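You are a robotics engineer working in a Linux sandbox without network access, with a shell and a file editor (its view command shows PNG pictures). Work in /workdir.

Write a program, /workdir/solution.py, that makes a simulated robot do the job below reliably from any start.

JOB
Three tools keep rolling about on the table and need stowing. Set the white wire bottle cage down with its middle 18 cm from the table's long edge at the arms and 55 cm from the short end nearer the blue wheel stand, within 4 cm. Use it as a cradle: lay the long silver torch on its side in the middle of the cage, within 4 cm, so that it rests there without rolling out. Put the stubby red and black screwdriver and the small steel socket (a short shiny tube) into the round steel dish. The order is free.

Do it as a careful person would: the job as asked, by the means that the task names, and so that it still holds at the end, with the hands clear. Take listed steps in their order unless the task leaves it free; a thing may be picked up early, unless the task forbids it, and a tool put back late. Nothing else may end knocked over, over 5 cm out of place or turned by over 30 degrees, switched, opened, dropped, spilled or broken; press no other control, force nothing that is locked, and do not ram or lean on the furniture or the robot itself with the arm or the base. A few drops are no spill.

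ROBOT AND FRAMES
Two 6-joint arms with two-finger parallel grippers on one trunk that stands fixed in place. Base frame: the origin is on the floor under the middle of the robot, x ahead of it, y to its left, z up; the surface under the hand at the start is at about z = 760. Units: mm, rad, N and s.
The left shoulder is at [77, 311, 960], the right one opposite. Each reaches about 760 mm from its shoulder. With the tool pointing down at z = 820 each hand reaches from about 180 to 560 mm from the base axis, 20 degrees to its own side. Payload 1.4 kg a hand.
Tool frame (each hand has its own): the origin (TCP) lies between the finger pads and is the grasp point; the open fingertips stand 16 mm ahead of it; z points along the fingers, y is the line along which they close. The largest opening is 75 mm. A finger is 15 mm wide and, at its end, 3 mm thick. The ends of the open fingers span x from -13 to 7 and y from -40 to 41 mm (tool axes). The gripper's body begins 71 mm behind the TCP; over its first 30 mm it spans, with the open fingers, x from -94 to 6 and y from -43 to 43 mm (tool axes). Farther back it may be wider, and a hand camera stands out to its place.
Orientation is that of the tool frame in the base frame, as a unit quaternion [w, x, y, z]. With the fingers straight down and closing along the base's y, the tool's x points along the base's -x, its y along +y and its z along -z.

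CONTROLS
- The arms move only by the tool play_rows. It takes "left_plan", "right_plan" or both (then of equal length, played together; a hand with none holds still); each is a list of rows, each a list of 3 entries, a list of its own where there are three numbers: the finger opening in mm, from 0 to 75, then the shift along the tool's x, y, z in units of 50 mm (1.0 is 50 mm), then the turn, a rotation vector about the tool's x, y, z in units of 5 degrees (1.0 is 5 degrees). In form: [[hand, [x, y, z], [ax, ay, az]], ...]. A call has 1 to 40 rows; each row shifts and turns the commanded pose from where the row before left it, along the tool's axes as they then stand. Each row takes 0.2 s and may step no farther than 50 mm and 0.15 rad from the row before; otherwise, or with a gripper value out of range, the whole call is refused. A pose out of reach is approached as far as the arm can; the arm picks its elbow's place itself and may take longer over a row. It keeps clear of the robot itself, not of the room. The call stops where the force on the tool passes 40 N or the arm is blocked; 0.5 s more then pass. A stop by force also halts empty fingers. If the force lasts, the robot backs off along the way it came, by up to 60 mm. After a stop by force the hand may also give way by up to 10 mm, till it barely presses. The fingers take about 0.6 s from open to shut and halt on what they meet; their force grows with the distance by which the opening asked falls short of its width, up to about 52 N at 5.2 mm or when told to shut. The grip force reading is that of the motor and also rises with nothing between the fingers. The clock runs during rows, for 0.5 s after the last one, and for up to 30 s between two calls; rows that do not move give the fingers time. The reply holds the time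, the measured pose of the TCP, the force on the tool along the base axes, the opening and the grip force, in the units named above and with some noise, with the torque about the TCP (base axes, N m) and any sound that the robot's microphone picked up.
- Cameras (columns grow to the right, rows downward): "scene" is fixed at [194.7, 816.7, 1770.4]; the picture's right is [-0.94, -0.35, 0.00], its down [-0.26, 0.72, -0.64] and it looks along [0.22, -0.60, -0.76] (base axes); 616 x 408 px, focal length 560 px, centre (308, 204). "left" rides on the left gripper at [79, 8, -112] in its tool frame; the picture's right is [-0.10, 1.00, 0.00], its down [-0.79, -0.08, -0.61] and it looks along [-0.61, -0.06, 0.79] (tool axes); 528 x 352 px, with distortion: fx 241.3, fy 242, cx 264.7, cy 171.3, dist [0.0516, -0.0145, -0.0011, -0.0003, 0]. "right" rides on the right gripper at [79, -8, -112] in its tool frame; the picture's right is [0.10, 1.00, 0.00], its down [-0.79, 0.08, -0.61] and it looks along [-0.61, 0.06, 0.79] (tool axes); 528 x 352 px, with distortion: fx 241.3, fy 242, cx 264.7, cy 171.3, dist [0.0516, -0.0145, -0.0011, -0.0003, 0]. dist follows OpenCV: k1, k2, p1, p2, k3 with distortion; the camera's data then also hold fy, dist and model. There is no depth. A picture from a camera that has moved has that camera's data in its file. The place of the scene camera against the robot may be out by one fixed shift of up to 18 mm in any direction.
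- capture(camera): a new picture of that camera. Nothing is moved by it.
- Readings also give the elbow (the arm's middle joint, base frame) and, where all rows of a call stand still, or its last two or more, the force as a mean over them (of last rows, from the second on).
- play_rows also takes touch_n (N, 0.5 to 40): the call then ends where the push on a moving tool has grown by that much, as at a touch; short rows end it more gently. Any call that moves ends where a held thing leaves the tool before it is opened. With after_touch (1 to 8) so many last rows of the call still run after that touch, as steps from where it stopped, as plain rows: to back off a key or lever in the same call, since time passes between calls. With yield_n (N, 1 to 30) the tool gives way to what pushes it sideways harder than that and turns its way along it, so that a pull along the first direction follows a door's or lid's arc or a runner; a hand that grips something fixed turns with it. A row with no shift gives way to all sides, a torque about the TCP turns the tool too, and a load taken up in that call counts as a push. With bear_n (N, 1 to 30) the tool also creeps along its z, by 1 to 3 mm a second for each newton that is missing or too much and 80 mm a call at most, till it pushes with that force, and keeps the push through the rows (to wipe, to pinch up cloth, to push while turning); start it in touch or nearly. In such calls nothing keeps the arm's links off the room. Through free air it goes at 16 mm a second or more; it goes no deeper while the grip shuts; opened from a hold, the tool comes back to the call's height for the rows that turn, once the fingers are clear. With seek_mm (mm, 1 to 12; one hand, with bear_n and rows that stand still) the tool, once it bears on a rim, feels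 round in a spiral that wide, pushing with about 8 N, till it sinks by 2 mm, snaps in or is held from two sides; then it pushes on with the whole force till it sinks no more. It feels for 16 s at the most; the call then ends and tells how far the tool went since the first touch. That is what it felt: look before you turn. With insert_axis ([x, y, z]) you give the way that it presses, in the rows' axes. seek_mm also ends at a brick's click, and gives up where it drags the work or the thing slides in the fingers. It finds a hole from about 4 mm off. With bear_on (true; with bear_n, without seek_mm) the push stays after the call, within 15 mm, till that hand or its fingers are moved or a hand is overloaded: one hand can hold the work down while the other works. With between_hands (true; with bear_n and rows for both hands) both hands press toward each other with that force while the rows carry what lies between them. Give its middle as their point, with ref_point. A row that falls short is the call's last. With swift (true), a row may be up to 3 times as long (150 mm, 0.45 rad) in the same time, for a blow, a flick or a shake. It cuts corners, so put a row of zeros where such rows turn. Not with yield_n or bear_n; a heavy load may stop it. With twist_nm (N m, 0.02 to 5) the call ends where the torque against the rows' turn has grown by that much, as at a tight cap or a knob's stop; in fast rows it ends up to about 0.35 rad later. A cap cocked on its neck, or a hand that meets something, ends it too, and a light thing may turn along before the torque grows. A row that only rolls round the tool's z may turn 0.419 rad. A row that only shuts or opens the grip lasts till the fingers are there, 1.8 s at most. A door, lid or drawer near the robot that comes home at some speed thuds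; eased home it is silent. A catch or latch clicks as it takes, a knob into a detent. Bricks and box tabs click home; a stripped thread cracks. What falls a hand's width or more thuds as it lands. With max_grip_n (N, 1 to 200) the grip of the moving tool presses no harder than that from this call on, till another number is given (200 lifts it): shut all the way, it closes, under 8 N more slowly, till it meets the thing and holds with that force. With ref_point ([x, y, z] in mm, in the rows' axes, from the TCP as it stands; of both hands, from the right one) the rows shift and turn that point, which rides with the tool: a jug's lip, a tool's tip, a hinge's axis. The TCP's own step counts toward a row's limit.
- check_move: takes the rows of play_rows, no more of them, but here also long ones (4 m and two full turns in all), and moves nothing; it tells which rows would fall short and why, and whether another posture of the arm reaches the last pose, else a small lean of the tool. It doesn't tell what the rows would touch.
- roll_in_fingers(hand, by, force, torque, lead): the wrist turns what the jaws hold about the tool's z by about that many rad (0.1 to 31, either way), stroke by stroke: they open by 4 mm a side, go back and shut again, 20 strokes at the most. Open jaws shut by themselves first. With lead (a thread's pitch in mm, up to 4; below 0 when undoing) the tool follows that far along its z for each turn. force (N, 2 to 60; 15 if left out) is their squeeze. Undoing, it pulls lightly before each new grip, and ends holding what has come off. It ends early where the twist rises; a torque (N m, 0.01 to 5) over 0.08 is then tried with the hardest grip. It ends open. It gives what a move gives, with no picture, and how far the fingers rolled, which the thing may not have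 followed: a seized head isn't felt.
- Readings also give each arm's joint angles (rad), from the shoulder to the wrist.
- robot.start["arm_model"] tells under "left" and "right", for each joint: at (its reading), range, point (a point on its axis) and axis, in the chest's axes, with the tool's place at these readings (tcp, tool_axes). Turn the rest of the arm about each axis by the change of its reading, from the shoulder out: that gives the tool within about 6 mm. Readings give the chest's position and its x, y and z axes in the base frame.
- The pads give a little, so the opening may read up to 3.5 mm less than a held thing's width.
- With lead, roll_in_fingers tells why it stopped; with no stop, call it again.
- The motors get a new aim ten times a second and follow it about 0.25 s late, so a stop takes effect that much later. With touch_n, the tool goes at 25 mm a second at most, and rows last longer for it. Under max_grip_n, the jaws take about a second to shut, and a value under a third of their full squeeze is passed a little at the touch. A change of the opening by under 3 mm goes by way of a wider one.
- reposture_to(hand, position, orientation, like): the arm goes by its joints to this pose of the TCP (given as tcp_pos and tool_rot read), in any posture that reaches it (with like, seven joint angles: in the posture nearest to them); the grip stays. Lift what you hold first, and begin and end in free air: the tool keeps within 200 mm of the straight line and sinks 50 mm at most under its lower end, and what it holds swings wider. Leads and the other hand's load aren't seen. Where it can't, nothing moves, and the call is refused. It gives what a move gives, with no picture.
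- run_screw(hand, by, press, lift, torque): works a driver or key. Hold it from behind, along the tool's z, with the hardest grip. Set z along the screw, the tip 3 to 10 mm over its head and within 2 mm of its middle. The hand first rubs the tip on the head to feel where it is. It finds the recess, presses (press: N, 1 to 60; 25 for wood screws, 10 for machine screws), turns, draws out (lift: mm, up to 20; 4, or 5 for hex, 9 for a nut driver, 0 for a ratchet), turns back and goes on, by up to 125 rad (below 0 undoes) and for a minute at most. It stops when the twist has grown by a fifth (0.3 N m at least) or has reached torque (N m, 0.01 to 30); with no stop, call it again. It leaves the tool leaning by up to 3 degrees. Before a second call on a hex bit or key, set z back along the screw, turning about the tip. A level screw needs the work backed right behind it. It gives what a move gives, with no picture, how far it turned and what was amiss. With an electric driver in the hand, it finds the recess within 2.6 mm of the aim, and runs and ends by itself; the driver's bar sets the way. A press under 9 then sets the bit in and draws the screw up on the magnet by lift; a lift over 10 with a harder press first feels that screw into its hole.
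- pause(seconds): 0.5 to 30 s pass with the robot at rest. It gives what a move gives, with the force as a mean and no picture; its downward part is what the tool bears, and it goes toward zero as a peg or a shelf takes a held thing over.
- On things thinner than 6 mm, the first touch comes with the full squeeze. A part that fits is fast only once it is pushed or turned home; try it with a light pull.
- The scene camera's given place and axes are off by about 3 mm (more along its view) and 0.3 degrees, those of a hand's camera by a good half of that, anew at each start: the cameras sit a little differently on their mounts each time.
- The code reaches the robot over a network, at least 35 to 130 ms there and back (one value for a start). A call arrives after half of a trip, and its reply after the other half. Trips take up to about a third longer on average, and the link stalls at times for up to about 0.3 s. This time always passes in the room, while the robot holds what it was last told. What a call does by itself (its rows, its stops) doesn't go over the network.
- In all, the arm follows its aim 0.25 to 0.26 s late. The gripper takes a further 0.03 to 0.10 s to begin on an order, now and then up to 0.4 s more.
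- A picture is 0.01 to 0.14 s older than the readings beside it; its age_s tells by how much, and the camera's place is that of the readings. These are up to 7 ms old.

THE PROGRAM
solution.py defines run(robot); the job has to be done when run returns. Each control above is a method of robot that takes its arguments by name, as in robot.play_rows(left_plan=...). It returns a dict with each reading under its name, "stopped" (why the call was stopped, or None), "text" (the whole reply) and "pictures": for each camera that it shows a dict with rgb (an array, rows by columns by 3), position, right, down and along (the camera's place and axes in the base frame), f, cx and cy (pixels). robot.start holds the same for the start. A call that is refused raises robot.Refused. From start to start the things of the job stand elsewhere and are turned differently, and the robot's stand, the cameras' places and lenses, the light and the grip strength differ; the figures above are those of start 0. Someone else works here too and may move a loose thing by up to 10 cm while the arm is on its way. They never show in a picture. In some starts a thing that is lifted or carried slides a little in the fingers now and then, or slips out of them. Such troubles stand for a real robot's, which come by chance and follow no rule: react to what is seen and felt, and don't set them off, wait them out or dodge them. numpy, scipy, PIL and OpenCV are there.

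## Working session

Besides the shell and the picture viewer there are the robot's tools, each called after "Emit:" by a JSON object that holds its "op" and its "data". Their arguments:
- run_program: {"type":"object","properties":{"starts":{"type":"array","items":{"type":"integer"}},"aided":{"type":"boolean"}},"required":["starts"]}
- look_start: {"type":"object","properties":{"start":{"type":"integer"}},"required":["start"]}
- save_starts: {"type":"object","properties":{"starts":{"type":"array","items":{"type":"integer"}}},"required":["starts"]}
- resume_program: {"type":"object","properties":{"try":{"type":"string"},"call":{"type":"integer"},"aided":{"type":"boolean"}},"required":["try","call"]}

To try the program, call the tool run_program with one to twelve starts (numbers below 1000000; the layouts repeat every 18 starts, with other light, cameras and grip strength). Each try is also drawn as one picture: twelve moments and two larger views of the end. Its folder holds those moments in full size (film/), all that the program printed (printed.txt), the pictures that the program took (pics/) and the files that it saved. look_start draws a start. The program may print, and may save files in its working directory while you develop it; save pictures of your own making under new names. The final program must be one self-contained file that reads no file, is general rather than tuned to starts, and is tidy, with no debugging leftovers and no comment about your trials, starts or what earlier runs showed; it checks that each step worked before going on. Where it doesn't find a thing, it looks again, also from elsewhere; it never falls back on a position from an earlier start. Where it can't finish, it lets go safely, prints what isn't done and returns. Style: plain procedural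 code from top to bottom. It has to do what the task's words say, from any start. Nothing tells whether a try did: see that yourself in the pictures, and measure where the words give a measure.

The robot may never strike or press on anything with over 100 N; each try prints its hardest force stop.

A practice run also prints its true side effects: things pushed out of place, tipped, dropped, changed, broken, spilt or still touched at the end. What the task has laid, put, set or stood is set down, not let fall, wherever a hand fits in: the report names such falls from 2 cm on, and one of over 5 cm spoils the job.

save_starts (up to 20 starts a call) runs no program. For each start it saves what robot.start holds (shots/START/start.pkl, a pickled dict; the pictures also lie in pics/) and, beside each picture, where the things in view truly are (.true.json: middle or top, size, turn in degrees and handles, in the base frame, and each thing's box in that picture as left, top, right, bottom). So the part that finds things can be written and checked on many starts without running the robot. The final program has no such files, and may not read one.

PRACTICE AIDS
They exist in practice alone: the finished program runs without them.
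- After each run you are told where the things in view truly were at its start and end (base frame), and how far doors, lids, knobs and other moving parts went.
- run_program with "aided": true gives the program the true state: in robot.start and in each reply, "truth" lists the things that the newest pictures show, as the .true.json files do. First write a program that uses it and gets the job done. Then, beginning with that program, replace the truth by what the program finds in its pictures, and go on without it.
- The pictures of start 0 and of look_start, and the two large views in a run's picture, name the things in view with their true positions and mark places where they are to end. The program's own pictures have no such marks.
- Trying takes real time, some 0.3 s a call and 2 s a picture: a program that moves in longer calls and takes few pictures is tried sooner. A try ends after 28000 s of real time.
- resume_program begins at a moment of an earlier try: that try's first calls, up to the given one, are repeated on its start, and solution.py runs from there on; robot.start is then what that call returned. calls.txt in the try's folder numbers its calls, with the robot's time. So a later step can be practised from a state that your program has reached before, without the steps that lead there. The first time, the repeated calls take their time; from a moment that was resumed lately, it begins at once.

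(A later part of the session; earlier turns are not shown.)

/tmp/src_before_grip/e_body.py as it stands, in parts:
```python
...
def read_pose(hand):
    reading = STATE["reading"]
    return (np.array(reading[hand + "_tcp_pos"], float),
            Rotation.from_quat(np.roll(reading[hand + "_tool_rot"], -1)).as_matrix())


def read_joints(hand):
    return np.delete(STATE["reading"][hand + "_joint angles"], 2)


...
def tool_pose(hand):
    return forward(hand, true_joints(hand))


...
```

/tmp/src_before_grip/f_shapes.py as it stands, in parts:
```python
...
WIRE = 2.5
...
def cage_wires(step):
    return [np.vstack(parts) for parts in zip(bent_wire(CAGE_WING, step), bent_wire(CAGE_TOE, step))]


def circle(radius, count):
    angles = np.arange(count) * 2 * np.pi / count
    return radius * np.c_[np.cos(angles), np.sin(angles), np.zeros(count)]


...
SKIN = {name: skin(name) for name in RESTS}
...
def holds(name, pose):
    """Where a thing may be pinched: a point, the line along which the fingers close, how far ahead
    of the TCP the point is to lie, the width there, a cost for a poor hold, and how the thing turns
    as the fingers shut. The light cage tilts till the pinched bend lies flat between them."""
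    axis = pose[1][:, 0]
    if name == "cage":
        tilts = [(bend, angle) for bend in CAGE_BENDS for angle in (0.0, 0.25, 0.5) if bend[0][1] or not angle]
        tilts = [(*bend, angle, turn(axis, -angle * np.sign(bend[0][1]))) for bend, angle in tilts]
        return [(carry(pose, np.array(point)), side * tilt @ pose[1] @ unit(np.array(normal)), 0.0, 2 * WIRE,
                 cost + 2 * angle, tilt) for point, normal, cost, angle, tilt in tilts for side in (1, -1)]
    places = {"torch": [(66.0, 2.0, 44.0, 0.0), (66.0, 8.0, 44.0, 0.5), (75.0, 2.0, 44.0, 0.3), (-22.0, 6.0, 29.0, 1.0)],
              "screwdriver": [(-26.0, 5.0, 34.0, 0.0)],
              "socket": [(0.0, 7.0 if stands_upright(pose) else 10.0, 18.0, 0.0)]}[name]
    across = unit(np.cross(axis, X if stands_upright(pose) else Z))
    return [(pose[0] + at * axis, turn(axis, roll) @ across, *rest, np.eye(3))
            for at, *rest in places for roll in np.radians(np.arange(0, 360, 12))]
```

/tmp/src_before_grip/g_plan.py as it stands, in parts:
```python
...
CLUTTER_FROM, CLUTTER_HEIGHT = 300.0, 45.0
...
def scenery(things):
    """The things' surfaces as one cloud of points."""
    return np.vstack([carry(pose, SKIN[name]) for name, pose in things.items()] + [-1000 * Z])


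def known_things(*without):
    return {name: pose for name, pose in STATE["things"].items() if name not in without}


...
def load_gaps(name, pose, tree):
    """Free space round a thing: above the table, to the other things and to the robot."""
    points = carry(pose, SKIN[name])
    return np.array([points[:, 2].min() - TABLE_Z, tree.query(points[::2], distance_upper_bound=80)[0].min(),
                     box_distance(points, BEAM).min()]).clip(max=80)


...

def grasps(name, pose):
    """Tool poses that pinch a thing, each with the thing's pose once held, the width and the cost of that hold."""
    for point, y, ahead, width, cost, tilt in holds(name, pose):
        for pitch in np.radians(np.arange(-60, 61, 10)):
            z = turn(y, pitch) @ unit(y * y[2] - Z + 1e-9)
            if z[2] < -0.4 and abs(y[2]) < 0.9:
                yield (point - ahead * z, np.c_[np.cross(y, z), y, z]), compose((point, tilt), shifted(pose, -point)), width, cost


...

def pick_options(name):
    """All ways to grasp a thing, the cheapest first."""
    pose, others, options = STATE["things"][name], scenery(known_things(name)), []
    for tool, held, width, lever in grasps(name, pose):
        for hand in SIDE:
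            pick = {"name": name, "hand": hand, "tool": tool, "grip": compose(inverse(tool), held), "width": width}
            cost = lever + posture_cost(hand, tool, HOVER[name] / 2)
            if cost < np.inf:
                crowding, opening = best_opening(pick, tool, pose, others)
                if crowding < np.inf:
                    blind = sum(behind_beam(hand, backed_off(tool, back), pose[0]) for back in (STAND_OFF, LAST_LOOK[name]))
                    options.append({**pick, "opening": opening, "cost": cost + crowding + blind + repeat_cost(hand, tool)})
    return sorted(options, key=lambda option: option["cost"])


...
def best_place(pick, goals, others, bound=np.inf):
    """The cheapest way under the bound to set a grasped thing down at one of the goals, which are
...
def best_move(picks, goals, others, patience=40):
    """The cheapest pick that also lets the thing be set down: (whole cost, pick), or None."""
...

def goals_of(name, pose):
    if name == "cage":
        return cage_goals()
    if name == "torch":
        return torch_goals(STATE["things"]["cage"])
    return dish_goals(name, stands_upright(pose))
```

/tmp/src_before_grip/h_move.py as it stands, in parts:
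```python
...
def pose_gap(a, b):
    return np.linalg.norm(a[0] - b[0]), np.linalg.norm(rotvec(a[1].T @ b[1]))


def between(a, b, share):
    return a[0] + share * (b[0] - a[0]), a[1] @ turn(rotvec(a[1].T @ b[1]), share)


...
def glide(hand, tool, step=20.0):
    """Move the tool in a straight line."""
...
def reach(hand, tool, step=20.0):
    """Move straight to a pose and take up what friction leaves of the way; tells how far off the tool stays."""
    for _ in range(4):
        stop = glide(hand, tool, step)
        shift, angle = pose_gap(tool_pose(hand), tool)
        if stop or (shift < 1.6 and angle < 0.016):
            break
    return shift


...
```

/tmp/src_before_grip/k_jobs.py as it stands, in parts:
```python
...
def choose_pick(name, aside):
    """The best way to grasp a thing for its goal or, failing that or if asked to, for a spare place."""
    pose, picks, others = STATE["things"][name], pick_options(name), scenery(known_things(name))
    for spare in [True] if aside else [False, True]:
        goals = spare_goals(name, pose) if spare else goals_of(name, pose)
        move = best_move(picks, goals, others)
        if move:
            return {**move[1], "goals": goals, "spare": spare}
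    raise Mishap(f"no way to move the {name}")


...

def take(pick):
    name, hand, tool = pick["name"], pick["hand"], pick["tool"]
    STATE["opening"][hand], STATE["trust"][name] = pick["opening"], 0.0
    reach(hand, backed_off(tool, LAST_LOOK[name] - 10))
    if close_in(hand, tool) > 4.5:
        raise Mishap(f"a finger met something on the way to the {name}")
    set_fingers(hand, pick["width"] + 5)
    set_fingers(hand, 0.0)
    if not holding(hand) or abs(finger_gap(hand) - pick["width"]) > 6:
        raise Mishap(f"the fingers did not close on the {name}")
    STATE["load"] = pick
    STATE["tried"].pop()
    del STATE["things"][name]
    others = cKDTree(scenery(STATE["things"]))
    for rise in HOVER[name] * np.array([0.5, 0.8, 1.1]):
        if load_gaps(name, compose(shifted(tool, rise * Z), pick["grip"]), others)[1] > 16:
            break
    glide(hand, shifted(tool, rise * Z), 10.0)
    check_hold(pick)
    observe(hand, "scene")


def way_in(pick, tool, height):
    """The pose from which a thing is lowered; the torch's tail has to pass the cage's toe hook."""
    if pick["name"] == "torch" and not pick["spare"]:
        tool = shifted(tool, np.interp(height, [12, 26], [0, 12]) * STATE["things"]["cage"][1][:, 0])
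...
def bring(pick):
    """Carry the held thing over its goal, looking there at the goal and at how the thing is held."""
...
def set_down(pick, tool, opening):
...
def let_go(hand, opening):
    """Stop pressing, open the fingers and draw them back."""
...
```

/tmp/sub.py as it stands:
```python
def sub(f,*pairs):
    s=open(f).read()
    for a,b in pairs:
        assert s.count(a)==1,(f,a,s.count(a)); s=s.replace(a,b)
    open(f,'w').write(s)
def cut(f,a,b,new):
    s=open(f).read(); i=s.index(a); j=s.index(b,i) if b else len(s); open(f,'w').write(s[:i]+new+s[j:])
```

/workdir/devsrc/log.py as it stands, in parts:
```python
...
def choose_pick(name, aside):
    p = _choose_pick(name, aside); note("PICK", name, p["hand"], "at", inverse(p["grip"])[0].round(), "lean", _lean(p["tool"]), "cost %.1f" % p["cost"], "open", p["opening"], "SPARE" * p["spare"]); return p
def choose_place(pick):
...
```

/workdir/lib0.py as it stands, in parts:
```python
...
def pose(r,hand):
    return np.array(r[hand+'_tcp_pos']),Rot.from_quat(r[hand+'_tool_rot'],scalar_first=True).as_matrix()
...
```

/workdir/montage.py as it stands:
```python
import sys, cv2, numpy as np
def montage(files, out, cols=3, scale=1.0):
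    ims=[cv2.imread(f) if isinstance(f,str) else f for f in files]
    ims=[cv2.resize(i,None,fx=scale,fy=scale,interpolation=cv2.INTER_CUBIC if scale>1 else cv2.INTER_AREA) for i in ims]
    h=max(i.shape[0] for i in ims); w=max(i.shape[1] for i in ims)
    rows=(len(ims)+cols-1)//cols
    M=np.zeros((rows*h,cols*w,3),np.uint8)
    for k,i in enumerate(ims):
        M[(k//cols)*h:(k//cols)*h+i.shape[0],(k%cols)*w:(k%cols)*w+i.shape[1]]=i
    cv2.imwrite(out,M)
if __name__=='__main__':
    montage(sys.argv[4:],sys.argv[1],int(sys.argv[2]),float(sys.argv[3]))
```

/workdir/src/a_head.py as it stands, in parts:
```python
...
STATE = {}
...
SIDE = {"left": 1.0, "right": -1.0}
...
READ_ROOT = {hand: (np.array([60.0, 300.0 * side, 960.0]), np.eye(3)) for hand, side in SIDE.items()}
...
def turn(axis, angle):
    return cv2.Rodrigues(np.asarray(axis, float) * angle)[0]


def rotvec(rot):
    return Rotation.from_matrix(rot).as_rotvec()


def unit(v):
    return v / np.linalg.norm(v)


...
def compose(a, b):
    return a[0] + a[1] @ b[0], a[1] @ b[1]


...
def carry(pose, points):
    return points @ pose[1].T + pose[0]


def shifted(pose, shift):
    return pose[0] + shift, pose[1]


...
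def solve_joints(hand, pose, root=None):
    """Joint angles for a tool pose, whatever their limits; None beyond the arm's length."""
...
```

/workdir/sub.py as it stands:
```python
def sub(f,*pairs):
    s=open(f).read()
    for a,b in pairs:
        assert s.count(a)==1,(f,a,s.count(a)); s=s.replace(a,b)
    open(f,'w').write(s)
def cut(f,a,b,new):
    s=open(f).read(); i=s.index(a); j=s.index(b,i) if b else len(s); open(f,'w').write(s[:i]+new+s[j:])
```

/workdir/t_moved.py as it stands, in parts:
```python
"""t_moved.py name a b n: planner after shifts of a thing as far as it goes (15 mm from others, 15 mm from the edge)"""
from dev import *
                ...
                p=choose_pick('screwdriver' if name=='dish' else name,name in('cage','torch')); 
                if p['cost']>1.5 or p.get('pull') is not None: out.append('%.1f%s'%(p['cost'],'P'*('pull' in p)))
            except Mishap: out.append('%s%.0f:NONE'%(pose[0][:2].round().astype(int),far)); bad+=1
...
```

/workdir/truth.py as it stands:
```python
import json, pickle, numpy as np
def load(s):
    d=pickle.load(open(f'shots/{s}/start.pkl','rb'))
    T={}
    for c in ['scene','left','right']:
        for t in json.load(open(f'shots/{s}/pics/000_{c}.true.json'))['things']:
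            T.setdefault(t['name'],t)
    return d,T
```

```bash
cd /workdir && export OMP_NUM_THREADS=1 && python - <<'EOF'
from sub import *
sub('src/f_shapes.py',('"screwdriver": [(-26.0, 5.0, 34.0, 0.0)],','"screwdriver": [(-26.0, 5.0, 34.0, 0.0), (0.0, 6.0, 26.0, 0.8), (24.0, 8.0, 5.4, 2.0)],'))
s=open('src/f_shapes.py').read()
s+='''

def wire_holds(pose):
    """Holds on any wire of the cage, as from holds; they will do to drag it by."""
    points, directions = cage_wires(14.0)
    return [(carry(pose, point), pose[1] @ turn(unit(along), roll) @ unit(np.cross(along, point)), 0.0, 2 * WIRE, 0.0, np.eye(3))
            for point, along in zip(points, directions) if point[2] > 25 for roll in np.radians(np.arange(0, 360, 20))]
'''
open('src/f_shapes.py','w').write(s)
sub('src/g_plan.py',('''def grasps(name, pose):''','''def grasps(pose, pinches):'''),('in holds(name, pose):\n        for pitch','in pinches:\n        for pitch'),
('def pick_options(name):','def pick_options(name, pinches=None):'),('in grasps(name, pose):','in grasps(pose, pinches or holds(name, pose)):'),
('''def goals_of(name, pose):''','''def nearer_goals(name, pose):
    """Places to which a thing can be dragged in a straight line, the cheaper the nearer to an arm."""
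    others, (corner, _, inward), goals = cKDTree(scenery(known_things(name))), STATE["table"], []
    for pull in circle(120.0, 24):
        goal = shifted(pose, pull)
        depth = (carry(goal, SKIN[name])[:, :2] - corner) @ inward
        gap = min(load_gaps(name, between(pose, goal, share), others)[1] for share in (0.3, 0.6, 1.0))
        if gap > 12 and 25 < depth.min() and depth.max() < CLUTTER_FROM - 25:
            goals.append((min(np.linalg.norm(goal[0] - root[0]) for root in READ_ROOT.values()) / 30, goal))
    return goals


def goals_of(name, pose):'''))
sub('src/k_jobs.py',('''    """The best way to grasp a thing for its goal or, failing that or if asked to, for a spare place."""''',
'''    """The best way to grasp a thing for its goal or, failing that or if asked to, for a spare place.
    A cage with no firm hold in reach is to be dragged nearer."""'''),
('''            return {**move[1], "goals": goals, "spare": spare}
''','''            return {**move[1], "goals": goals, "spare": spare, "drag": False}
    if name == "cage":
        goals = nearer_goals(name, pose)
        move = best_move(pick_options(name, wire_holds(pose)), goals, others)
        if move:
            return {**move[1], "goals": goals, "spare": True, "drag": True}
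'''),
('''def take(pick):''','''def pinch(pick):'''),
('''    del STATE["things"][name]
    others''','''    del STATE["things"][name]


def drag(pick):
    place = best_place(pick, pick["goals"], scenery(STATE["things"]))
    if place:
        glide(pick["hand"], place[1], 10.0)
    let_go(pick["hand"], pick["opening"])


def lift(pick):
    name, hand, tool = pick["name"], pick["hand"], pick["tool"]
    others'''),
('''    take(pick)
    set_down(pick, *bring(pick))
''','''    pinch(pick)
    if pick["drag"]:
        drag(pick)
    else:
        lift(pick)
        set_down(pick, *bring(pick))
'''))
sub('t_moved.py',("or p.get('pull') is not None","or p['drag']"),("'P'*('pull' in p)","'D%d'%(min(c for c,_ in p['goals'])*30)*p['drag']"))
EOF
(timeout 560 python t_moved.py cage 0 18 16 > /tmp/a.txt & timeout 560 python t_moved.py screwdriver 0 18 16 > /tmp/b.txt; wait); cat /tmp/a.txt /tmp/b.txt
```

```text
0 [722. 216.] 103 1.2D681 3.3 2.8 3.2 1.7D663 1.6D662 2.0D674
1 [761. 208.] -124 1.9D679 3.5 2.8 2.1 2.9 1.3D647 2.3D676 2.4D688 2.3D691 [850 221]796:NONE
2 [466. 554.] -118
3 [696.  94.] 40 3.1 2.2 1.9 1.9 2.7 2.9 2.9 3.1
4 [612. 167.] -59
5 [615. 172.] -126
6 [415. 433.] 84
7 [703. 262.] 103 1.2D642 4.7 4.1 2.6 2.7 3.0 1.0D636
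8 [706. 206.] 57 2.7 2.7 2.9 2.9 2.9 2.8
9 [656. 126.] -149 1.9 2.1 2.1 1.9
10 [644.  88.] 84 4.0 2.0 2.3 3.0 3.5
11 [612. 214.] -81
12 [417. 572.] -88
13 [596.  27.] -138
14 [643. 223.] -166
15 [440. 480.] 121
16 [755. 111.] -44 2.8 3.2 2.1 1.9 1.9
17 [252. 577.] -42
cage 1 of 193
0 [ 278. -117.] -70
1 [344. -52.] 17
2 [265. 125.] -105
3 [317. -71.] -42
4 [ 306. -206.] -50 1.9 2.0 4.1
5 [266. -55.] 103
6 [226. 149.] -97
7 [246. -92.] -120 2.6 2.9 2.2 2.4
8 [238. -86.] 52
9 [ 274. -118.] 15
10 [ 354. -111.] -82
11 [263. -69.] -48
12 [287. 126.] 92 2.3 4.3 3.0
13 [335. -82.] -128
14 [ 261. -176.] 42 2.8
15 [287.  74.] 100 2.8
16 [292. -98.] -41
17 [248.  35.] -121 1.8
screwdriver 0 of 74
```

```bash
cd /workdir && export OMP_NUM_THREADS=1 && cat t_at.py; cat > t_lead.py <<'EOF'
from dev import *
L=pickle.load(open(f'runs/{sys.argv[1]}/log.pkl','rb')); STATE['reading']=L[0][1]; aim={h:read_pose(h) for h in SIDE}
for i,e in enumerate(L[:int(sys.argv[3])]):
    if e[0]=='play_rows':
        k=list(e[1])[0]; h=k[:-5]; STATE['reading']=e[2]
        for _,s,r in e[1][k]: aim[h]=compose(aim[h],(np.array(s)*50,turn(np.radians(np.array(r)*5),1)))
        if e[2]['stopped'] or 'out of reach' in e[2]['text']: aim[h]=read_pose(h)
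        if i>=int(sys.argv[2]):
            now=read_pose(h); print(i,h,len(e[1][k]),'pos',now[0].round(1),'lead',(aim[h][0]-now[0]).round(1),np.degrees(rotvec(aim[h][1]@now[1].T)).round(1),'q',read_joints(h),'qa',solve_joints(h,aim[h],READ_ROOT[h]),'F',e[2][h+'_contact_force'])
    elif e[0]=='note' and i>=int(sys.argv[2]): print(i,e[1][:100])
EOF
python t_lead.py 020_start108 119 166
```

```text
"""at(run,i): the program's state at log entry i"""
from t_det import *
def at(run,upto):
    L=pickle.load(open(f'runs/{run}/log.pkl','rb')); begin(Replay(L[0][1]))
    for i,e in enumerate(L):
        if e[0]=='capture':
            STATE['things'],STATE['trust'],STATE['load']=dict(e[5]),dict(e[6]),e[4]
            if i>upto: break
            STATE['reading']=e[3]; v=make_view(e[1],e[2]['pictures'][e[1]])
            if e[1] in SIDE: calibrate_with(v)
    STATE['table']=find_corners(STATE['views'][0])[0][0]
    return L
def lean(t): return round(np.degrees(np.arccos(-t[1][2,2]))),round(np.degrees(heading(t[1][:,2]))),round(np.degrees(heading(t[1][:,0])))
119 PICK cage left at [60. 37. 58.] lean (45, 23) cost 2.8 open 35.0 
120 right 15 pos [ 285.4 -455.2 1016.4] lead [-3.   0.8  1.3] [ 0.3  0.1 -0.3] q [-0.61  0.05  1.61  1.33  1.54 -0.1 ] qa [-0.61  0.05  1.61  1.35  1.54 -0.1 ] F [2.3, -1.6, 2.3]
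121 left 25 pos [624.5 305.4 870.4] lead [ 2.4 -3.3 -2.6] [-0.4 -0.2 -0.8] q [-0.1   0.79  1.28  0.52  1.01 -1.2 ] qa [-0.1   0.8   1.27  0.52  1.   -1.21] F [-8.4, -1.6, -0.1]
123 see left 1s | torc 0.52 e[ 1 -1 -2] y1 tilt 3/0 | cage 0.43 e[1 1 0] y-0 tilt 0/0 | lost []
124 left 2 pos [641.3 290.4 851.9] lead [ 2.5 -2.6 -2.7] [-0.2 -0.1 -0.1] q [-0.08  0.88  1.21  0.49  1.   -1.18] qa [-0.07  0.89  1.2   0.48  1.   -1.18] F [-4.7, 0.5, 0.2]
125 left 1 pos [643.2 293.6 853.4] lead [0.2 0.1 0.7] [ 0.2 -0.   0.3] q [-0.08  0.88  1.21  0.48  1.   -1.18] qa [-0.08  0.87  1.21  0.48  1.01 -1.17] F [7.3, 1.9, 0.2]
126 left 1 pos [641.7 294.2 851.3] lead [-0.9  0.6  1.2] [0.1 0.2 0.4] q [-0.08  0.88  1.21  0.48  1.01 -1.18] qa [-0.08  0.87  1.21  0.49  1.02 -1.17] F [0.6, -0.3, -0.2]
128 see left 1s | dish 0.58 | torc 0.44 e[ 1 -1 -2] y1 tilt 3/0 | cage 0.45 e[1 1 0] y-0 tilt 0/0 | lost
129 left 1 pos [650.  291.1 847.8] lead [-0.1 -2.8 -5.2] [ 0.   0.6 -0. ] q [-0.07  0.91  1.18  0.47  1.02 -1.17] qa [-0.07  0.92  1.17  0.47  1.02 -1.17] F [3.4, 1.4, 0.6]
130 left 1 pos [648.7 291.1 846.3] lead [-1.  -2.2 -5.7] [ 0.   0.6 -0.3] q [-0.07  0.91  1.18  0.47  1.02 -1.17] qa [-0.07  0.92  1.17  0.48  1.02 -1.18] F [-2.2, 0.1, 1.0]
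131 left 1 pos [645.6 291.  841.9] lead [-1.9 -1.8 -5.9] [-0.1  0.7 -0.3] q [-0.07  0.91  1.18  0.48  1.02 -1.17] qa [-0.07  0.92  1.18  0.48  1.02 -1.17] F [-5.7, -0.4, 1.4]
132 left 1 pos [647.9 291.3 844.3] lead [0.5 0.4 3. ] [-0.2 -0.4 -0. ] q [-0.07  0.91  1.18  0.47  1.02 -1.17] qa [-0.08  0.9   1.18  0.47  1.02 -1.17] F [-2.0, 0.1, -0.9]
133 left 7 pos [673.2 268.5 811.7] lead [ 2.6 -2.5 -3.9] [ 0.1 -0.1  0.2] q [-0.03  1.07  1.02  0.46  1.04 -1.13] qa [-0.02  1.08  1.    0.45  1.05 -1.12] F [-7.5, 0.0, 1.1]
134 left 1 pos [676.3 268.6 811.1] lead [ 0.7 -1.5 -5.3] [0.3 0.3 0.3] q [-0.03  1.08  1.    0.46  1.04 -1.13] qa [-0.03  1.09  0.99  0.45  1.05 -1.12] F [-1.4, 0.4, 0.5]
135 left 1 pos [676.6 269.6 810.8] lead [-0.3 -1.2 -0. ] [ 0.3 -0.1  0.1] q [-0.03  1.08  1.    0.46  1.05 -1.13] qa [-0.03  1.08  1.01  0.46  1.05 -1.13] F [-1.8, 1.0, -0.2]
136 left 1 pos [676.4 269.6 810.3] lead [-2.3 -1.7 -0.8] [ 0.1  0.3 -0.2] q [-0.03  1.08  1.    0.45  1.05 -1.13] qa [-0.03  1.07  1.02  0.45  1.05 -1.13] F [4.1, 1.0, 0.3]
137 left 1 pos [672.  269.4 805.1] lead [-0.9 -1.6  3.5] [-0.1  0.1 -0.1] q [-0.03  1.08  1.02  0.46  1.05 -1.13] qa [-0.03  1.07  1.02  0.47  1.04 -1.13] F [-4.2, 0.1, -0.2]
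138 close_in short 5.3 [-2.1 -0.  -4.9] F [-4.2, 0.1, -0.2]
139 MISHAP a finger met something on the way to the cage
140 left 1 pos [672.  269.5 805.3] lead [-0.9 -1.7  3.3] [-0.1  0.1 -0.1] q [-0.03  1.08  1.02  0.46  1.05 -1.13] qa [-0.03  1.07  1.02  0.47  1.04 -1.13] F [0.6, 0.4, -0.8]
141 left 2 pos [672.  269.5 805.3] lead [-0.9 -1.7  3.3] [-0.1  0.1 -0.1] q [-0.03  1.08  1.02  0.46  1.05 -1.13] qa [-0.03  1.07  1.02  0.47  1.04 -1.13] F [-0.2, 0.5, 0.0]
142 left 5 pos [645.5 287.7 829.9] lead [-1.8  2.   6.7] [-0.4 -0.2 -0.3] q [-0.07  0.93  1.18  0.47  1.03 -1.16] qa [-0.07  0.92  1.19  0.48  1.02 -1.17] F [10.1, 0.8, -1.6]
143 left 3 pos [620.9 310.9 866.9] lead [-1.   0.4  5.7] [-0.1 -0.5 -0.1] q [-0.12  0.8   1.28  0.54  0.99 -1.22] qa [-0.12  0.78  1.28  0.54  0.99 -1.22] F [-0.2, -0.3, -0.8]
144 left 2 pos [619.1 310.8 866.6] lead [0.8 0.5 6. ] [-0.  -0.5 -0.3] q [-0.12  0.79  1.29  0.53  0.99 -1.21] qa [-0.12  0.78  1.28  0.54  0.99 -1.22] F [3.9, 0.5, -1.3]
146 see left 1s | torc 0.46 e[ 1 -1 -2] y1 tilt 3/0 | cage 0.38 e[1 1 0] y-0 tilt 0/0 | lost []
147 PICK cage left at [60. 37. 58.] lean (45, -23) cost 3.4 open 35.0 
148 left 40 pos [629.5 312.9 884.8] lead [-1.   1.7 -5.5] [-0.5  0.7  0.3] q [-0.26  0.88  1.29  0.48  0.92  1.79] qa [-0.27  0.9   1.29  0.48  0.91  1.79] F [-6.9, -2.1, 0.8]
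150 see left 1s | cage 0.42 e[1 1 0] y-0 tilt 0/0 | lost []
151 left 2 pos [642.7 296.4 854.9] lead [ 2.9  1.  -1.1] [ 0.1 -0.2  0.2] q [-0.23  0.98  1.23  0.44  0.93  1.83] qa [-0.23  0.99  1.22  0.44  0.93  1.83] F [-8.7, -1.8, 2.3]
152 left 1 pos [645.6 297.8 858. ] lead [2.8 1.8 4.6] [ 0.6 -0.6  0.4] q [-0.23  0.98  1.22  0.44  0.93  1.83] qa [-0.23  0.97  1.21  0.44  0.94  1.83] F [-3.0, -1.2, 0.1]
153 left 1 pos [644.8 298.5 856.6] lead [-0.7  1.1  1.8] [0.1 0.3 0.3] q [-0.23  0.98  1.23  0.44  0.94  1.83] qa [-0.23  0.97  1.23  0.45  0.95  1.83] F [4.9, 2.5, -0.8]
155 see left 1s | cage 0.34 e[0 1 0] y-0 tilt 0/0 | lost []
156 left 1 pos [650.5 292.5 851.9] lead [ 1.1  0.  -4.1] [ 0.3  0.  -0.1] q [-0.21  1.    1.2   0.43  0.95  1.85] qa [-0.21  1.01  1.2   0.42  0.95  1.84] F [-7.4, -1.4, 1.5]
157 left 1 pos [650.5 292.4 848.6] lead [-2.4 -1.4 -5.2] [ 0.   0.4 -0.3] q [-0.21  1.    1.2   0.42  0.95  1.84] qa [-0.21  1.01  1.21  0.42  0.95  1.83] F [-8.2, -1.6, 0.4]
158 left 1 pos [649.2 292.3 848.4] lead [-2.3 -1.6  1.5] [ 0.1 -0.  -0.3] q [-0.21  1.    1.2   0.43  0.95  1.84] qa [-0.21  0.99  1.21  0.43  0.95  1.83] F [2.4, 0.3, -1.3]
159 left 7 pos [674.8 270.7 815.7] lead [ 1.9 -1.4 -4.4] [ 0.5 -0.1  0.3] q [-0.16  1.16  1.04  0.41  0.97  1.89] qa [-0.16  1.17  1.04  0.4   0.98  1.9 ] F [-8.6, -0.3, 1.9]
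160 left 1 pos [677.9 270.1 816.1] lead [ 0.3 -1.4 -6. ] [0.3 0.4 0.2] q [-0.16  1.16  1.04  0.39  0.97  1.9 ] qa [-0.16  1.17  1.04  0.39  0.98  1.9 ] F [-10.8, -0.9, 2.3]
161 left 1 pos [677.9 268.7 816.1] lead [-1.1 -1.4 -6.9] [ 0.3  0.6 -0.3] q [-0.15  1.16  1.04  0.39  0.98  1.89] qa [-0.15  1.17  1.03  0.4   0.98  1.89] F [2.0, 1.2, -1.2]
162 left 1 pos [677.5 270.4 814.4] lead [-2.3  0.6 -6.5] [-0.1  0.9 -0.2] q [-0.16  1.16  1.03  0.4   0.98  1.89] qa [-0.16  1.18  1.03  0.42  0.98  1.89] F [-2.9, -0.8, 1.3]
163 left 1 pos [674.6 270.1 812. ] lead [-3.2 -0.4 -7. ] [-0.3  0.6 -0.3] q [-0.16  1.17  1.04  0.42  0.98  1.89] qa [-0.16  1.18  1.04  0.42  0.97  1.88] F [2.9, -0.6, 0.8]
164 close_in short 4.2 [-2.2  1.  -3.5] F [2.9, -0.6, 0.8]
165 left 2 pos [674.3 269.4 811.5] lead [-2.9  0.3 -6.5] [-0.3  0.8 -0.2] q [-0.16  1.17  1.04  0.42  0.98  1.89] qa [-0.16  1.18  1.04  0.42  0.97  1.88] F [-1.2, -0.5, 0.4]
```

```bash
cd /workdir && export OMP_NUM_THREADS=1 && python - <<'EOF'
from sub import *
sub('src/h_move.py',('''    for _ in range(4):
        stop = glide(hand, tool, step)
        shift, angle = pose_gap(tool_pose(hand), tool)
        if stop or (shift < 1.6 and angle < 0.016):''','''    for tolerance in (1.6, 1.6, 2.0, 2.5, 3.0, 3.5):
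        stop = glide(hand, tool, step)
        shift, angle = pose_gap(tool_pose(hand), tool)
        if stop or max(shift, 100 * angle) < tolerance:'''))
sub('devsrc/log.py',('"SPARE" * p["spare"]); return p','"SPARE" * p["spare"], "DRAG" * p["drag"]); return p'))
EOF
./build.sh devsrc/log.py
```

```text
1921 solution.py
```

Emit:
{"op": "run_program", "data": {"starts": [109,110,111,112,113,16], "aided": true}}

```text
start 109: the program ran to its end; ended at 318 s after 183 calls; force stops 0; side effects: none; picture: runs/021_start109/film.png
truly, at the start (base frame, mm): bottle cage middle [761.0, 208.0, 794.0], turned -124.0 degrees; table front strip top [569.0, 53.0, 760.0], turned -135.0 degrees; torch middle [495.0, 71.0, 782.0], turned -135.0 degrees; stubby screwdriver middle [344.0, -52.0, 776.0], turned 17.0 degrees; parts dish top [480.0, -134.0, 774.0], turned -143.0 degrees; 13 mm socket middle [267.0, -128.0, 774.0], turned -23.0 degrees; steel parts dish middle [480.0, -134.0, 781.0], turned -143.0 degrees; worn brake pad middle [483.0, -331.0, 765.0], turned -145.0 degrees; left pedal spindle middle [542.0, -294.0, 772.0], turned to -0.0 degrees (shut 0.0, open 360.0); left pedal middle [573.0, -247.0, 772.0], turned -123.0 degrees; 16-tooth sprocket middle [403.0, -417.0, 761.0], turned -135.0 degrees; new brake pad middle [524.0, -374.0, 765.0], turned -136.0 degrees; right pedal spindle middle [613.0, -352.0, 772.0], turned to -0.0 degrees (shut 0.0, open 360.0)
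truly, at the end (base frame, mm): bottle cage middle [619.0, 21.0, 794.0], turned -147.0 degrees; table front strip top [569.0, 53.0, 760.0], turned -135.0 degrees; torch middle [597.0, 8.0, 786.0], turned -146.0 degrees; stubby screwdriver middle [486.0, -146.0, 790.0], turned 1.0 degrees; parts dish top [480.0, -134.0, 774.0], turned -143.0 degrees; 13 mm socket middle [489.0, -107.0, 788.0], turned -23.0 degrees; jockey wheel middle [211.0, -530.0, 767.0], turned -115.0 degrees; 16-tooth sprocket middle [403.0, -417.0, 761.0], turned -135.0 degrees; jockey wheel middle [256.0, -584.0, 767.0], turned -135.0 degrees; derailleur clamp band middle [168.0, -591.0, 790.0], turned to 0.0 degrees (shut 0.0, open 100.0); gear tray middle [178.0, -587.0, 777.0], turned 125.0 degrees; derailleur cage middle [114.0, -624.0, 806.0], slid to -0.0 (shut 0.0, open 12.0); front derailleur middle [149.0, -610.0, 782.0], turned -135.0 degrees; 18-tooth sprocket middle [477.0, -477.0, 761.0], turned -115.0 degrees; derailleur cable arm middle [184.0, -690.0, 802.0], turned to -0.0 degrees (shut 0.0, open 25.0); worn brake pad middle [483.0, -331.0, 765.0], turned -145.0 degrees
truly, parts that move: left pedal spindle turns from 0 (shut) to 360 (open) degrees: -0 at the start, -0 to -0 on the way, -0 at the end; right pedal spindle turns from 0 (shut) to 360 (open) degrees: -0 at the start, -0 to -0 on the way, -0 at the end; derailleur cage slides from 0 (shut) to 12 (open) mm: -0 at the start, -0 to -0 on the way, -0 at the end; derailleur cable arm turns from 0 (shut) to 25 (open) degrees: -0 at the start, -0 to -0 on the way, -0 at the end; derailleur clamp band turns from 0 (shut) to 100 (open) degrees: 0 at the start, 0 to 0 on the way, 0 at the end; bell lever turns from 0 (shut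) to 20 (open) degrees: -0 at the start, -0 to -0 on the way, -0 at the end; lamp key slides from 0 (shut) to 2 (open) mm: -0 at the start, -0 to -0 on the way, -0 at the end

start 110: the program ran to its end; ended at 277 s after 155 calls; force stops 0; side effects: none; picture: runs/021_start110/film.png
truly, at the start (base frame, mm): bottle cage middle [466.0, 554.0, 794.0], turned -118.0 degrees; table front strip top [365.0, 340.0, 760.0], turned -90.0 degrees; torch middle [286.0, 286.0, 782.0], turned 79.0 degrees; stubby screwdriver middle [265.0, 125.0, 776.0], turned -105.0 degrees; parts dish top [426.0, 118.0, 774.0], turned 174.0 degrees; 13 mm socket middle [271.0, -96.0, 774.0], turned 122.0 degrees; steel parts dish middle [426.0, 118.0, 781.0], turned 174.0 degrees; worn brake pad middle [576.0, 7.0, 765.0], turned -100.0 degrees; left pedal spindle middle [592.0, 75.0, 772.0], turned to -0.0 degrees (shut 0.0, open 360.0); left pedal middle [580.0, 130.0, 772.0], turned -78.0 degrees; 16-tooth sprocket middle [580.0, -110.0, 761.0], turned -90.0 degrees; new brake pad middle [635.0, 6.0, 765.0], turned -91.0 degrees
truly, at the end (base frame, mm): bottle cage middle [421.0, 346.0, 794.0], turned 108.0 degrees; table front strip top [365.0, 340.0, 760.0], turned -90.0 degrees; torch middle [414.0, 369.0, 787.0], turned 109.0 degrees; stubby screwdriver middle [438.0, 110.0, 790.0], turned -100.0 degrees; parts dish top [426.0, 118.0, 774.0], turned 174.0 degrees; 13 mm socket middle [393.0, 120.0, 788.0], turned -148.0 degrees; derailleur cage middle [522.0, -460.0, 806.0], slid to -0.0 (shut 0.0, open 12.0); derailleur clamp band middle [536.0, -399.0, 790.0], turned to 0.0 degrees (shut 0.0, open 100.0); front derailleur middle [536.0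, -426.0, 782.0], turned -90.0 degrees; saddle middle [529.0, -620.0, 793.0], turned -167.0 degrees; gear tray middle [541.0, -390.0, 777.0], turned 170.0 degrees; jockey wheel middle [524.0, -326.0, 767.0], turned -70.0 degrees; bell lever middle [576.0, 468.0, 777.0], turned to -0.0 degrees (shut 0.0, open 20.0); bicycle bell middle [624.0, 485.0, 782.0], turned -70.0 degrees; jockey wheel middle [594.0, -332.0, 767.0], turned -90.0 degrees; tyre lever middle [610.0, 385.0, 764.0], turned 8.0 degrees
truly, parts that move: left pedal spindle turns from 0 (shut) to 360 (open) degrees: -0 at the start, -0 to -0 on the way, -0 at the end; derailleur cage slides from 0 (shut) to 12 (open) mm: -0 at the start, -0 to -0 on the way, -0 at the end; derailleur clamp band turns from 0 (shut) to 100 (open) degrees: 0 at the start, 0 to 0 on the way, 0 at the end; derailleur cable arm turns from 0 (shut) to 25 (open) degrees: -0 at the start, -0 to -0 on the way, -0 at the end; bell lever turns from 0 (shut) to 20 (open) degrees: -0 at the start, -0 to -0 on the way, -0 at the end; lamp key slides from 0 (shut) to 2 (open) mm: -0 at the start, -0 to -0 on the way, -0 at the end; right pedal spindle turns from 0 (shut) to 360 (open) degrees: -0 at the start, -0 to -0 on the way, -0 at the end

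start 111: the program ran to its end; ended at 408 s after 234 calls; force stops 0; side effects: none; picture: runs/021_start111/film.png
truly, at the start (base frame, mm): bottle cage middle [696.0, 94.0, 794.0], turned 40.0 degrees; table front strip top [534.0, 18.0, 760.0], turned -135.0 degrees; torch middle [424.0, 33.0, 782.0], turned 62.0 degrees; stubby screwdriver middle [317.0, -71.0, 776.0], turned -42.0 degrees; parts dish top [453.0, -158.0, 774.0], turned 27.0 degrees; 13 mm socket middle [271.0, -337.0, 774.0], turned -178.0 degrees; steel parts dish middle [453.0, -158.0, 781.0], turned 27.0 degrees; worn brake pad middle [448.0, -367.0, 765.0], turned -145.0 degrees; left pedal middle [537.0, -283.0, 772.0], turned -123.0 degrees; left pedal spindle middle [507.0, -330.0, 772.0], turned to -0.0 degrees (shut 0.0, open 360.0); new brake pad middle [489.0, -409.0, 765.0], turned -136.0 degrees; 16-tooth sprocket middle [368.0, -452.0, 761.0], turned -135.0 degrees; right pedal spindle middle [578.0, -387.0, 772.0], turned to -0.0 degrees (shut 0.0, open 360.0); tyre lever middle [679.0, -167.0, 764.0], turned -51.0 degrees; right pedal middle [622.0, -353.0, 772.0], turned -143.0 degrees
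truly, at the end (base frame, mm): bottle cage middle [587.0, -20.0, 794.0], turned 77.0 degrees; table front strip top [534.0, 18.0, 760.0], turned -135.0 degrees; torch middle [596.0, 8.0, 779.0], turned 79.0 degrees; stubby screwdriver middle [445.0, -174.0, 790.0], turned -41.0 degrees; parts dish top [453.0, -158.0, 774.0], turned 27.0 degrees; 13 mm socket middle [477.0, -143.0, 788.0], turned 162.0 degrees; 16-tooth sprocket middle [368.0, -452.0, 761.0], turned -135.0 degrees; jockey wheel middle [176.0, -565.0, 767.0], turned -115.0 degrees; jockey wheel middle [221.0, -620.0, 767.0], turned -135.0 degrees; derailleur clamp band middle [133.0, -626.0, 790.0], turned to 0.0 degrees (shut 0.0, open 100.0); 18-tooth sprocket middle [442.0, -513.0, 761.0], turned -115.0 degrees; worn brake pad middle [448.0, -367.0, 765.0], turned -145.0 degrees; gear tray middle [142.0, -623.0, 777.0], turned 125.0 degrees; new brake pad middle [489.0, -409.0, 765.0], turned -136.0 degrees; front derailleur middle [113.0, -645.0, 782.0], turned -135.0 degrees; derailleur cage middle [79.0, -659.0, 806.0], slid to -0.0 (shut 0.0, open 12.0)
truly, parts that move: left pedal spindle turns from 0 (shut) to 360 (open) degrees: -0 at the start, -0 to -0 on the way, -0 at the end; right pedal spindle turns from 0 (shut) to 360 (open) degrees: -0 at the start, -0 to -0 on the way, -0 at the end; derailleur clamp band turns from 0 (shut) to 100 (open) degrees: 0 at the start, 0 to 0 on the way, 0 at the end; derailleur cage slides from 0 (shut) to 12 (open) mm: -0 at the start, -0 to -0 on the way, -0 at the end; bell lever turns from 0 (shut) to 20 (open) degrees: -0 at the start, -0 to -0 on the way, -0 at the end; lamp key slides from 0 (shut) to 2 (open) mm: -0 at the start, -0 to -0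 on the way, -0 at the end
Trouble: stopped on the way: stopped in row 9 (left hand): the held thing left the tool; the commanded pose is now the measured one.

start 112: the program ran to its end; ended at 400 s after 221 calls; force stops 0; side effects: none; picture: runs/021_start112/film.png
truly, at the start (base frame, mm): bottle cage middle [612.0, 167.0, 794.0], turned -59.0 degrees; table front strip top [534.0, 18.0, 760.0], turned -135.0 degrees; torch middle [472.0, 68.0, 782.0], turned 39.0 degrees; stubby screwdriver middle [306.0, -206.0, 776.0], turned -50.0 degrees; parts dish top [443.0, -150.0, 774.0], turned 138.0 degrees; 13 mm socket middle [383.0, -278.0, 774.0], turned 147.0 degrees; steel parts dish middle [443.0, -150.0, 781.0], turned 138.0 degrees; worn brake pad middle [448.0, -367.0, 765.0], turned -145.0 degrees; left pedal middle [537.0, -283.0, 772.0], turned -123.0 degrees; left pedal spindle middle [507.0, -330.0, 772.0], turned to -0.0 degrees (shut 0.0, open 360.0); new brake pad middle [489.0, -409.0, 765.0], turned -136.0 degrees; 16-tooth sprocket middle [368.0, -452.0, 761.0], turned -135.0 degrees; right pedal spindle middle [578.0, -387.0, 772.0], turned to -0.0 degrees (shut 0.0, open 360.0); tyre lever middle [679.0, -167.0, 764.0], turned -51.0 degrees; right pedal middle [622.0, -353.0, 772.0], turned -143.0 degrees
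truly, at the end (base frame, mm): bottle cage middle [581.0, -19.0, 794.0], turned -145.0 degrees; table front strip top [534.0, 18.0, 760.0], turned -135.0 degrees; torch middle [555.0, -36.0, 784.0], turned -145.0 degrees; stubby screwdriver middle [460.0, -126.0, 788.0], turned -41.0 degrees; parts dish top [441.0, -149.0, 774.0], turned 135.0 degrees; 13 mm socket middle [471.0, -109.0, 788.0], turned 51.0 degrees; 16-tooth sprocket middle [368.0, -452.0, 761.0], turned -135.0 degrees; jockey wheel middle [176.0, -565.0, 767.0], turned -115.0 degrees; jockey wheel middle [221.0, -620.0, 767.0], turned -135.0 degrees; 18-tooth sprocket middle [442.0, -513.0, 761.0], turned -115.0 degrees; worn brake pad middle [448.0, -367.0, 765.0], turned -145.0 degrees; derailleur clamp band middle [133.0, -626.0, 790.0], turned to 0.0 degrees (shut 0.0, open 100.0); new brake pad middle [489.0, -409.0, 765.0], turned -136.0 degrees; gear tray middle [142.0, -623.0, 777.0], turned 125.0 degrees; worn brake pad middle [533.0, -456.0, 765.0], turned -127.0 degrees; front derailleur middle [113.0, -645.0, 782.0], turned -135.0 degrees
truly, parts that move: left pedal spindle turns from 0 (shut) to 360 (open) degrees: -0 at the start, -0 to -0 on the way, -0 at the end; right pedal spindle turns from 0 (shut) to 360 (open) degrees: -0 at the start, -0 to -0 on the way, -0 at the end; bell lever turns from 0 (shut) to 20 (open) degrees: -0 at the start, -0 to -0 on the way, -0 at the end; lamp key slides from 0 (shut) to 2 (open) mm: -0 at the start, -0 to -0 on the way, -0 at the end; derailleur clamp band turns from 0 (shut) to 100 (open) degrees: 0 at the start, 0 to 0 on the way, 0 at the end

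start 113: the program ran to its end; ended at 299 s after 171 calls; force stops 0; side effects: none; picture: runs/021_start113/film.png
truly, at the start (base frame, mm): bottle cage middle [615.0, 172.0, 794.0], turned -126.0 degrees; table front strip top [499.0, 53.0, 760.0], turned -135.0 degrees; torch middle [421.0, 84.0, 782.0], turned 55.0 degrees; stubby screwdriver middle [266.0, -55.0, 776.0], turned 103.0 degrees; parts dish top [409.0, -139.0, 774.0], turned -40.0 degrees; 13 mm socket middle [192.0, -102.0, 774.0], turned -104.0 degrees; steel parts dish middle [409.0, -139.0, 781.0], turned -40.0 degrees; worn brake pad middle [412.0, -331.0, 765.0], turned -145.0 degrees; left pedal middle [502.0, -247.0, 772.0], turned -123.0 degrees; left pedal spindle middle [472.0, -294.0, 772.0], turned to -0.0 degrees (shut 0.0, open 360.0); new brake pad middle [453.0, -374.0, 765.0], turned -136.0 degrees; 16-tooth sprocket middle [332.0, -417.0, 761.0], turned -135.0 degrees; tyre lever middle [643.0, -132.0, 764.0], turned -51.0 degrees; right pedal spindle middle [542.0, -352.0, 772.0], turned to -0.0 degrees (shut 0.0, open 360.0)
truly, at the end (base frame, mm): bottle cage middle [546.0, 18.0, 794.0], turned -144.0 degrees; table front strip top [499.0, 53.0, 760.0], turned -135.0 degrees; torch middle [526.0, 4.0, 786.0], turned -144.0 degrees; stubby screwdriver middle [394.0, -137.0, 790.0], turned 101.0 degrees; parts dish top [409.0, -139.0, 774.0], turned -40.0 degrees; 13 mm socket middle [436.0, -138.0, 788.0], turned -106.0 degrees; 16-tooth sprocket middle [332.0, -417.0, 761.0], turned -135.0 degrees; 18-tooth sprocket middle [407.0, -477.0, 761.0], turned -115.0 degrees; jockey wheel middle [185.0, -584.0, 767.0], turned -135.0 degrees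; worn brake pad middle [412.0, -331.0, 765.0], turned -145.0 degrees; new brake pad middle [453.0, -374.0, 765.0], turned -136.0 degrees; worn brake pad middle [498.0, -421.0, 765.0], turned -127.0 degrees; gear tray middle [107.0, -587.0, 777.0], turned 125.0 degrees; 21-tooth sprocket middle [481.0, -537.0, 761.0], turned -95.0 degrees; left pedal spindle middle [472.0, -294.0, 772.0], turned to -0.0 degrees (shut 0.0, open 360.0); new brake pad middle [538.0, -464.0, 765.0], turned -118.0 degrees
truly, parts that move: left pedal spindle turns from 0 (shut) to 360 (open) degrees: -0 at the start, -0 to -0 on the way, -0 at the end; right pedal spindle turns from 0 (shut) to 360 (open) degrees: -0 at the start, -0 to -0 on the way, -0 at the end; bell lever turns from 0 (shut) to 20 (open) degrees: -0 at the start, -0 to -0 on the way, -0 at the end; derailleur cable arm turns from 0 (shut) to 25 (open) degrees: -0 at the start, -0 to -0 on the way, -0 at the end

start 16: the program ran to its end; ended at 276 s after 159 calls; force stops 0; side effects: none; picture: runs/021_start16/film.png
truly, at the start (base frame, mm): bottle cage middle [755.0, 111.0, 794.0], turned -44.0 degrees; table front strip top [534.0, 18.0, 760.0], turned -135.0 degrees; torch middle [483.0, 110.0, 782.0], turned -140.0 degrees; stubby screwdriver middle [292.0, -98.0, 776.0], turned -41.0 degrees; parts dish top [426.0, -163.0, 774.0], turned -48.0 degrees; 13 mm socket middle [337.0, -282.0, 774.0], turned -91.0 degrees; steel parts dish middle [426.0, -163.0, 781.0], turned -48.0 degrees; worn brake pad middle [448.0, -367.0, 765.0], turned -145.0 degrees; left pedal spindle middle [507.0, -330.0, 772.0], turned to -0.0 degrees (shut 0.0, open 360.0); left pedal middle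 [537.0, -283.0, 772.0], turned -123.0 degrees; 16-tooth sprocket middle [368.0, -452.0, 761.0], turned -135.0 degrees; new brake pad middle [489.0, -409.0, 765.0], turned -136.0 degrees; right pedal spindle middle [578.0, -387.0, 772.0], turned to -0.0 degrees (shut 0.0, open 360.0); worn brake pad middle [533.0, -456.0, 765.0], turned -127.0 degrees; right pedal middle [622.0, -353.0, 772.0], turned -143.0 degrees; 18-tooth sprocket middle [442.0, -513.0, 761.0], turned -115.0 degrees
truly, at the end (base frame, mm): bottle cage middle [581.0, -14.0, 794.0], turned -118.0 degrees; table front strip top [534.0, 18.0, 760.0], turned -135.0 degrees; torch middle [572.0, -35.0, 787.0], turned -121.0 degrees; stubby screwdriver middle [422.0, -176.0, 790.0], turned -38.0 degrees; parts dish top [426.0, -163.0, 774.0], turned -48.0 degrees; 13 mm socket middle [446.0, -147.0, 788.0], turned -84.0 degrees; 16-tooth sprocket middle [368.0, -452.0, 761.0], turned -135.0 degrees; jockey wheel middle [176.0, -565.0, 767.0], turned -115.0 degrees; 18-tooth sprocket middle [442.0, -513.0, 761.0], turned -115.0 degrees; worn brake pad middle [448.0, -367.0, 765.0], turned -145.0 degrees; jockey wheel middle [221.0, -620.0, 767.0], turned -135.0 degrees; new brake pad middle [489.0, -409.0, 765.0], turned -136.0 degrees; derailleur clamp band middle [133.0, -626.0, 790.0], turned to 0.0 degrees (shut 0.0, open 100.0); gear tray middle [142.0, -623.0, 777.0], turned 125.0 degrees; worn brake pad middle [533.0, -456.0, 765.0], turned -127.0 degrees; left pedal spindle middle [507.0, -330.0, 772.0], turned to -0.0 degrees (shut 0.0, open 360.0)
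truly, parts that move: left pedal spindle turns from 0 (shut) to 360 (open) degrees: -0 at the start, -0 to -0 on the way, -0 at the end; right pedal spindle turns from 0 (shut) to 360 (open) degrees: -0 at the start, -0 to -0 on the way, -0 at the end; derailleur cage slides from 0 (shut) to 12 (open) mm: -0 at the start, -0 to -0 on the way, -0 at the end; bell lever turns from 0 (shut) to 20 (open) degrees: -0 at the start, -0 to -0 on the way, -0 at the end; lamp key slides from 0 (shut) to 2 (open) mm: -0 at the start, -0 to -0 on the way, -0 at the end; derailleur clamp band turns from 0 (shut) to 100 (open) degrees: 0 at the start, 0 to 0 on the way, 0 at the end
```

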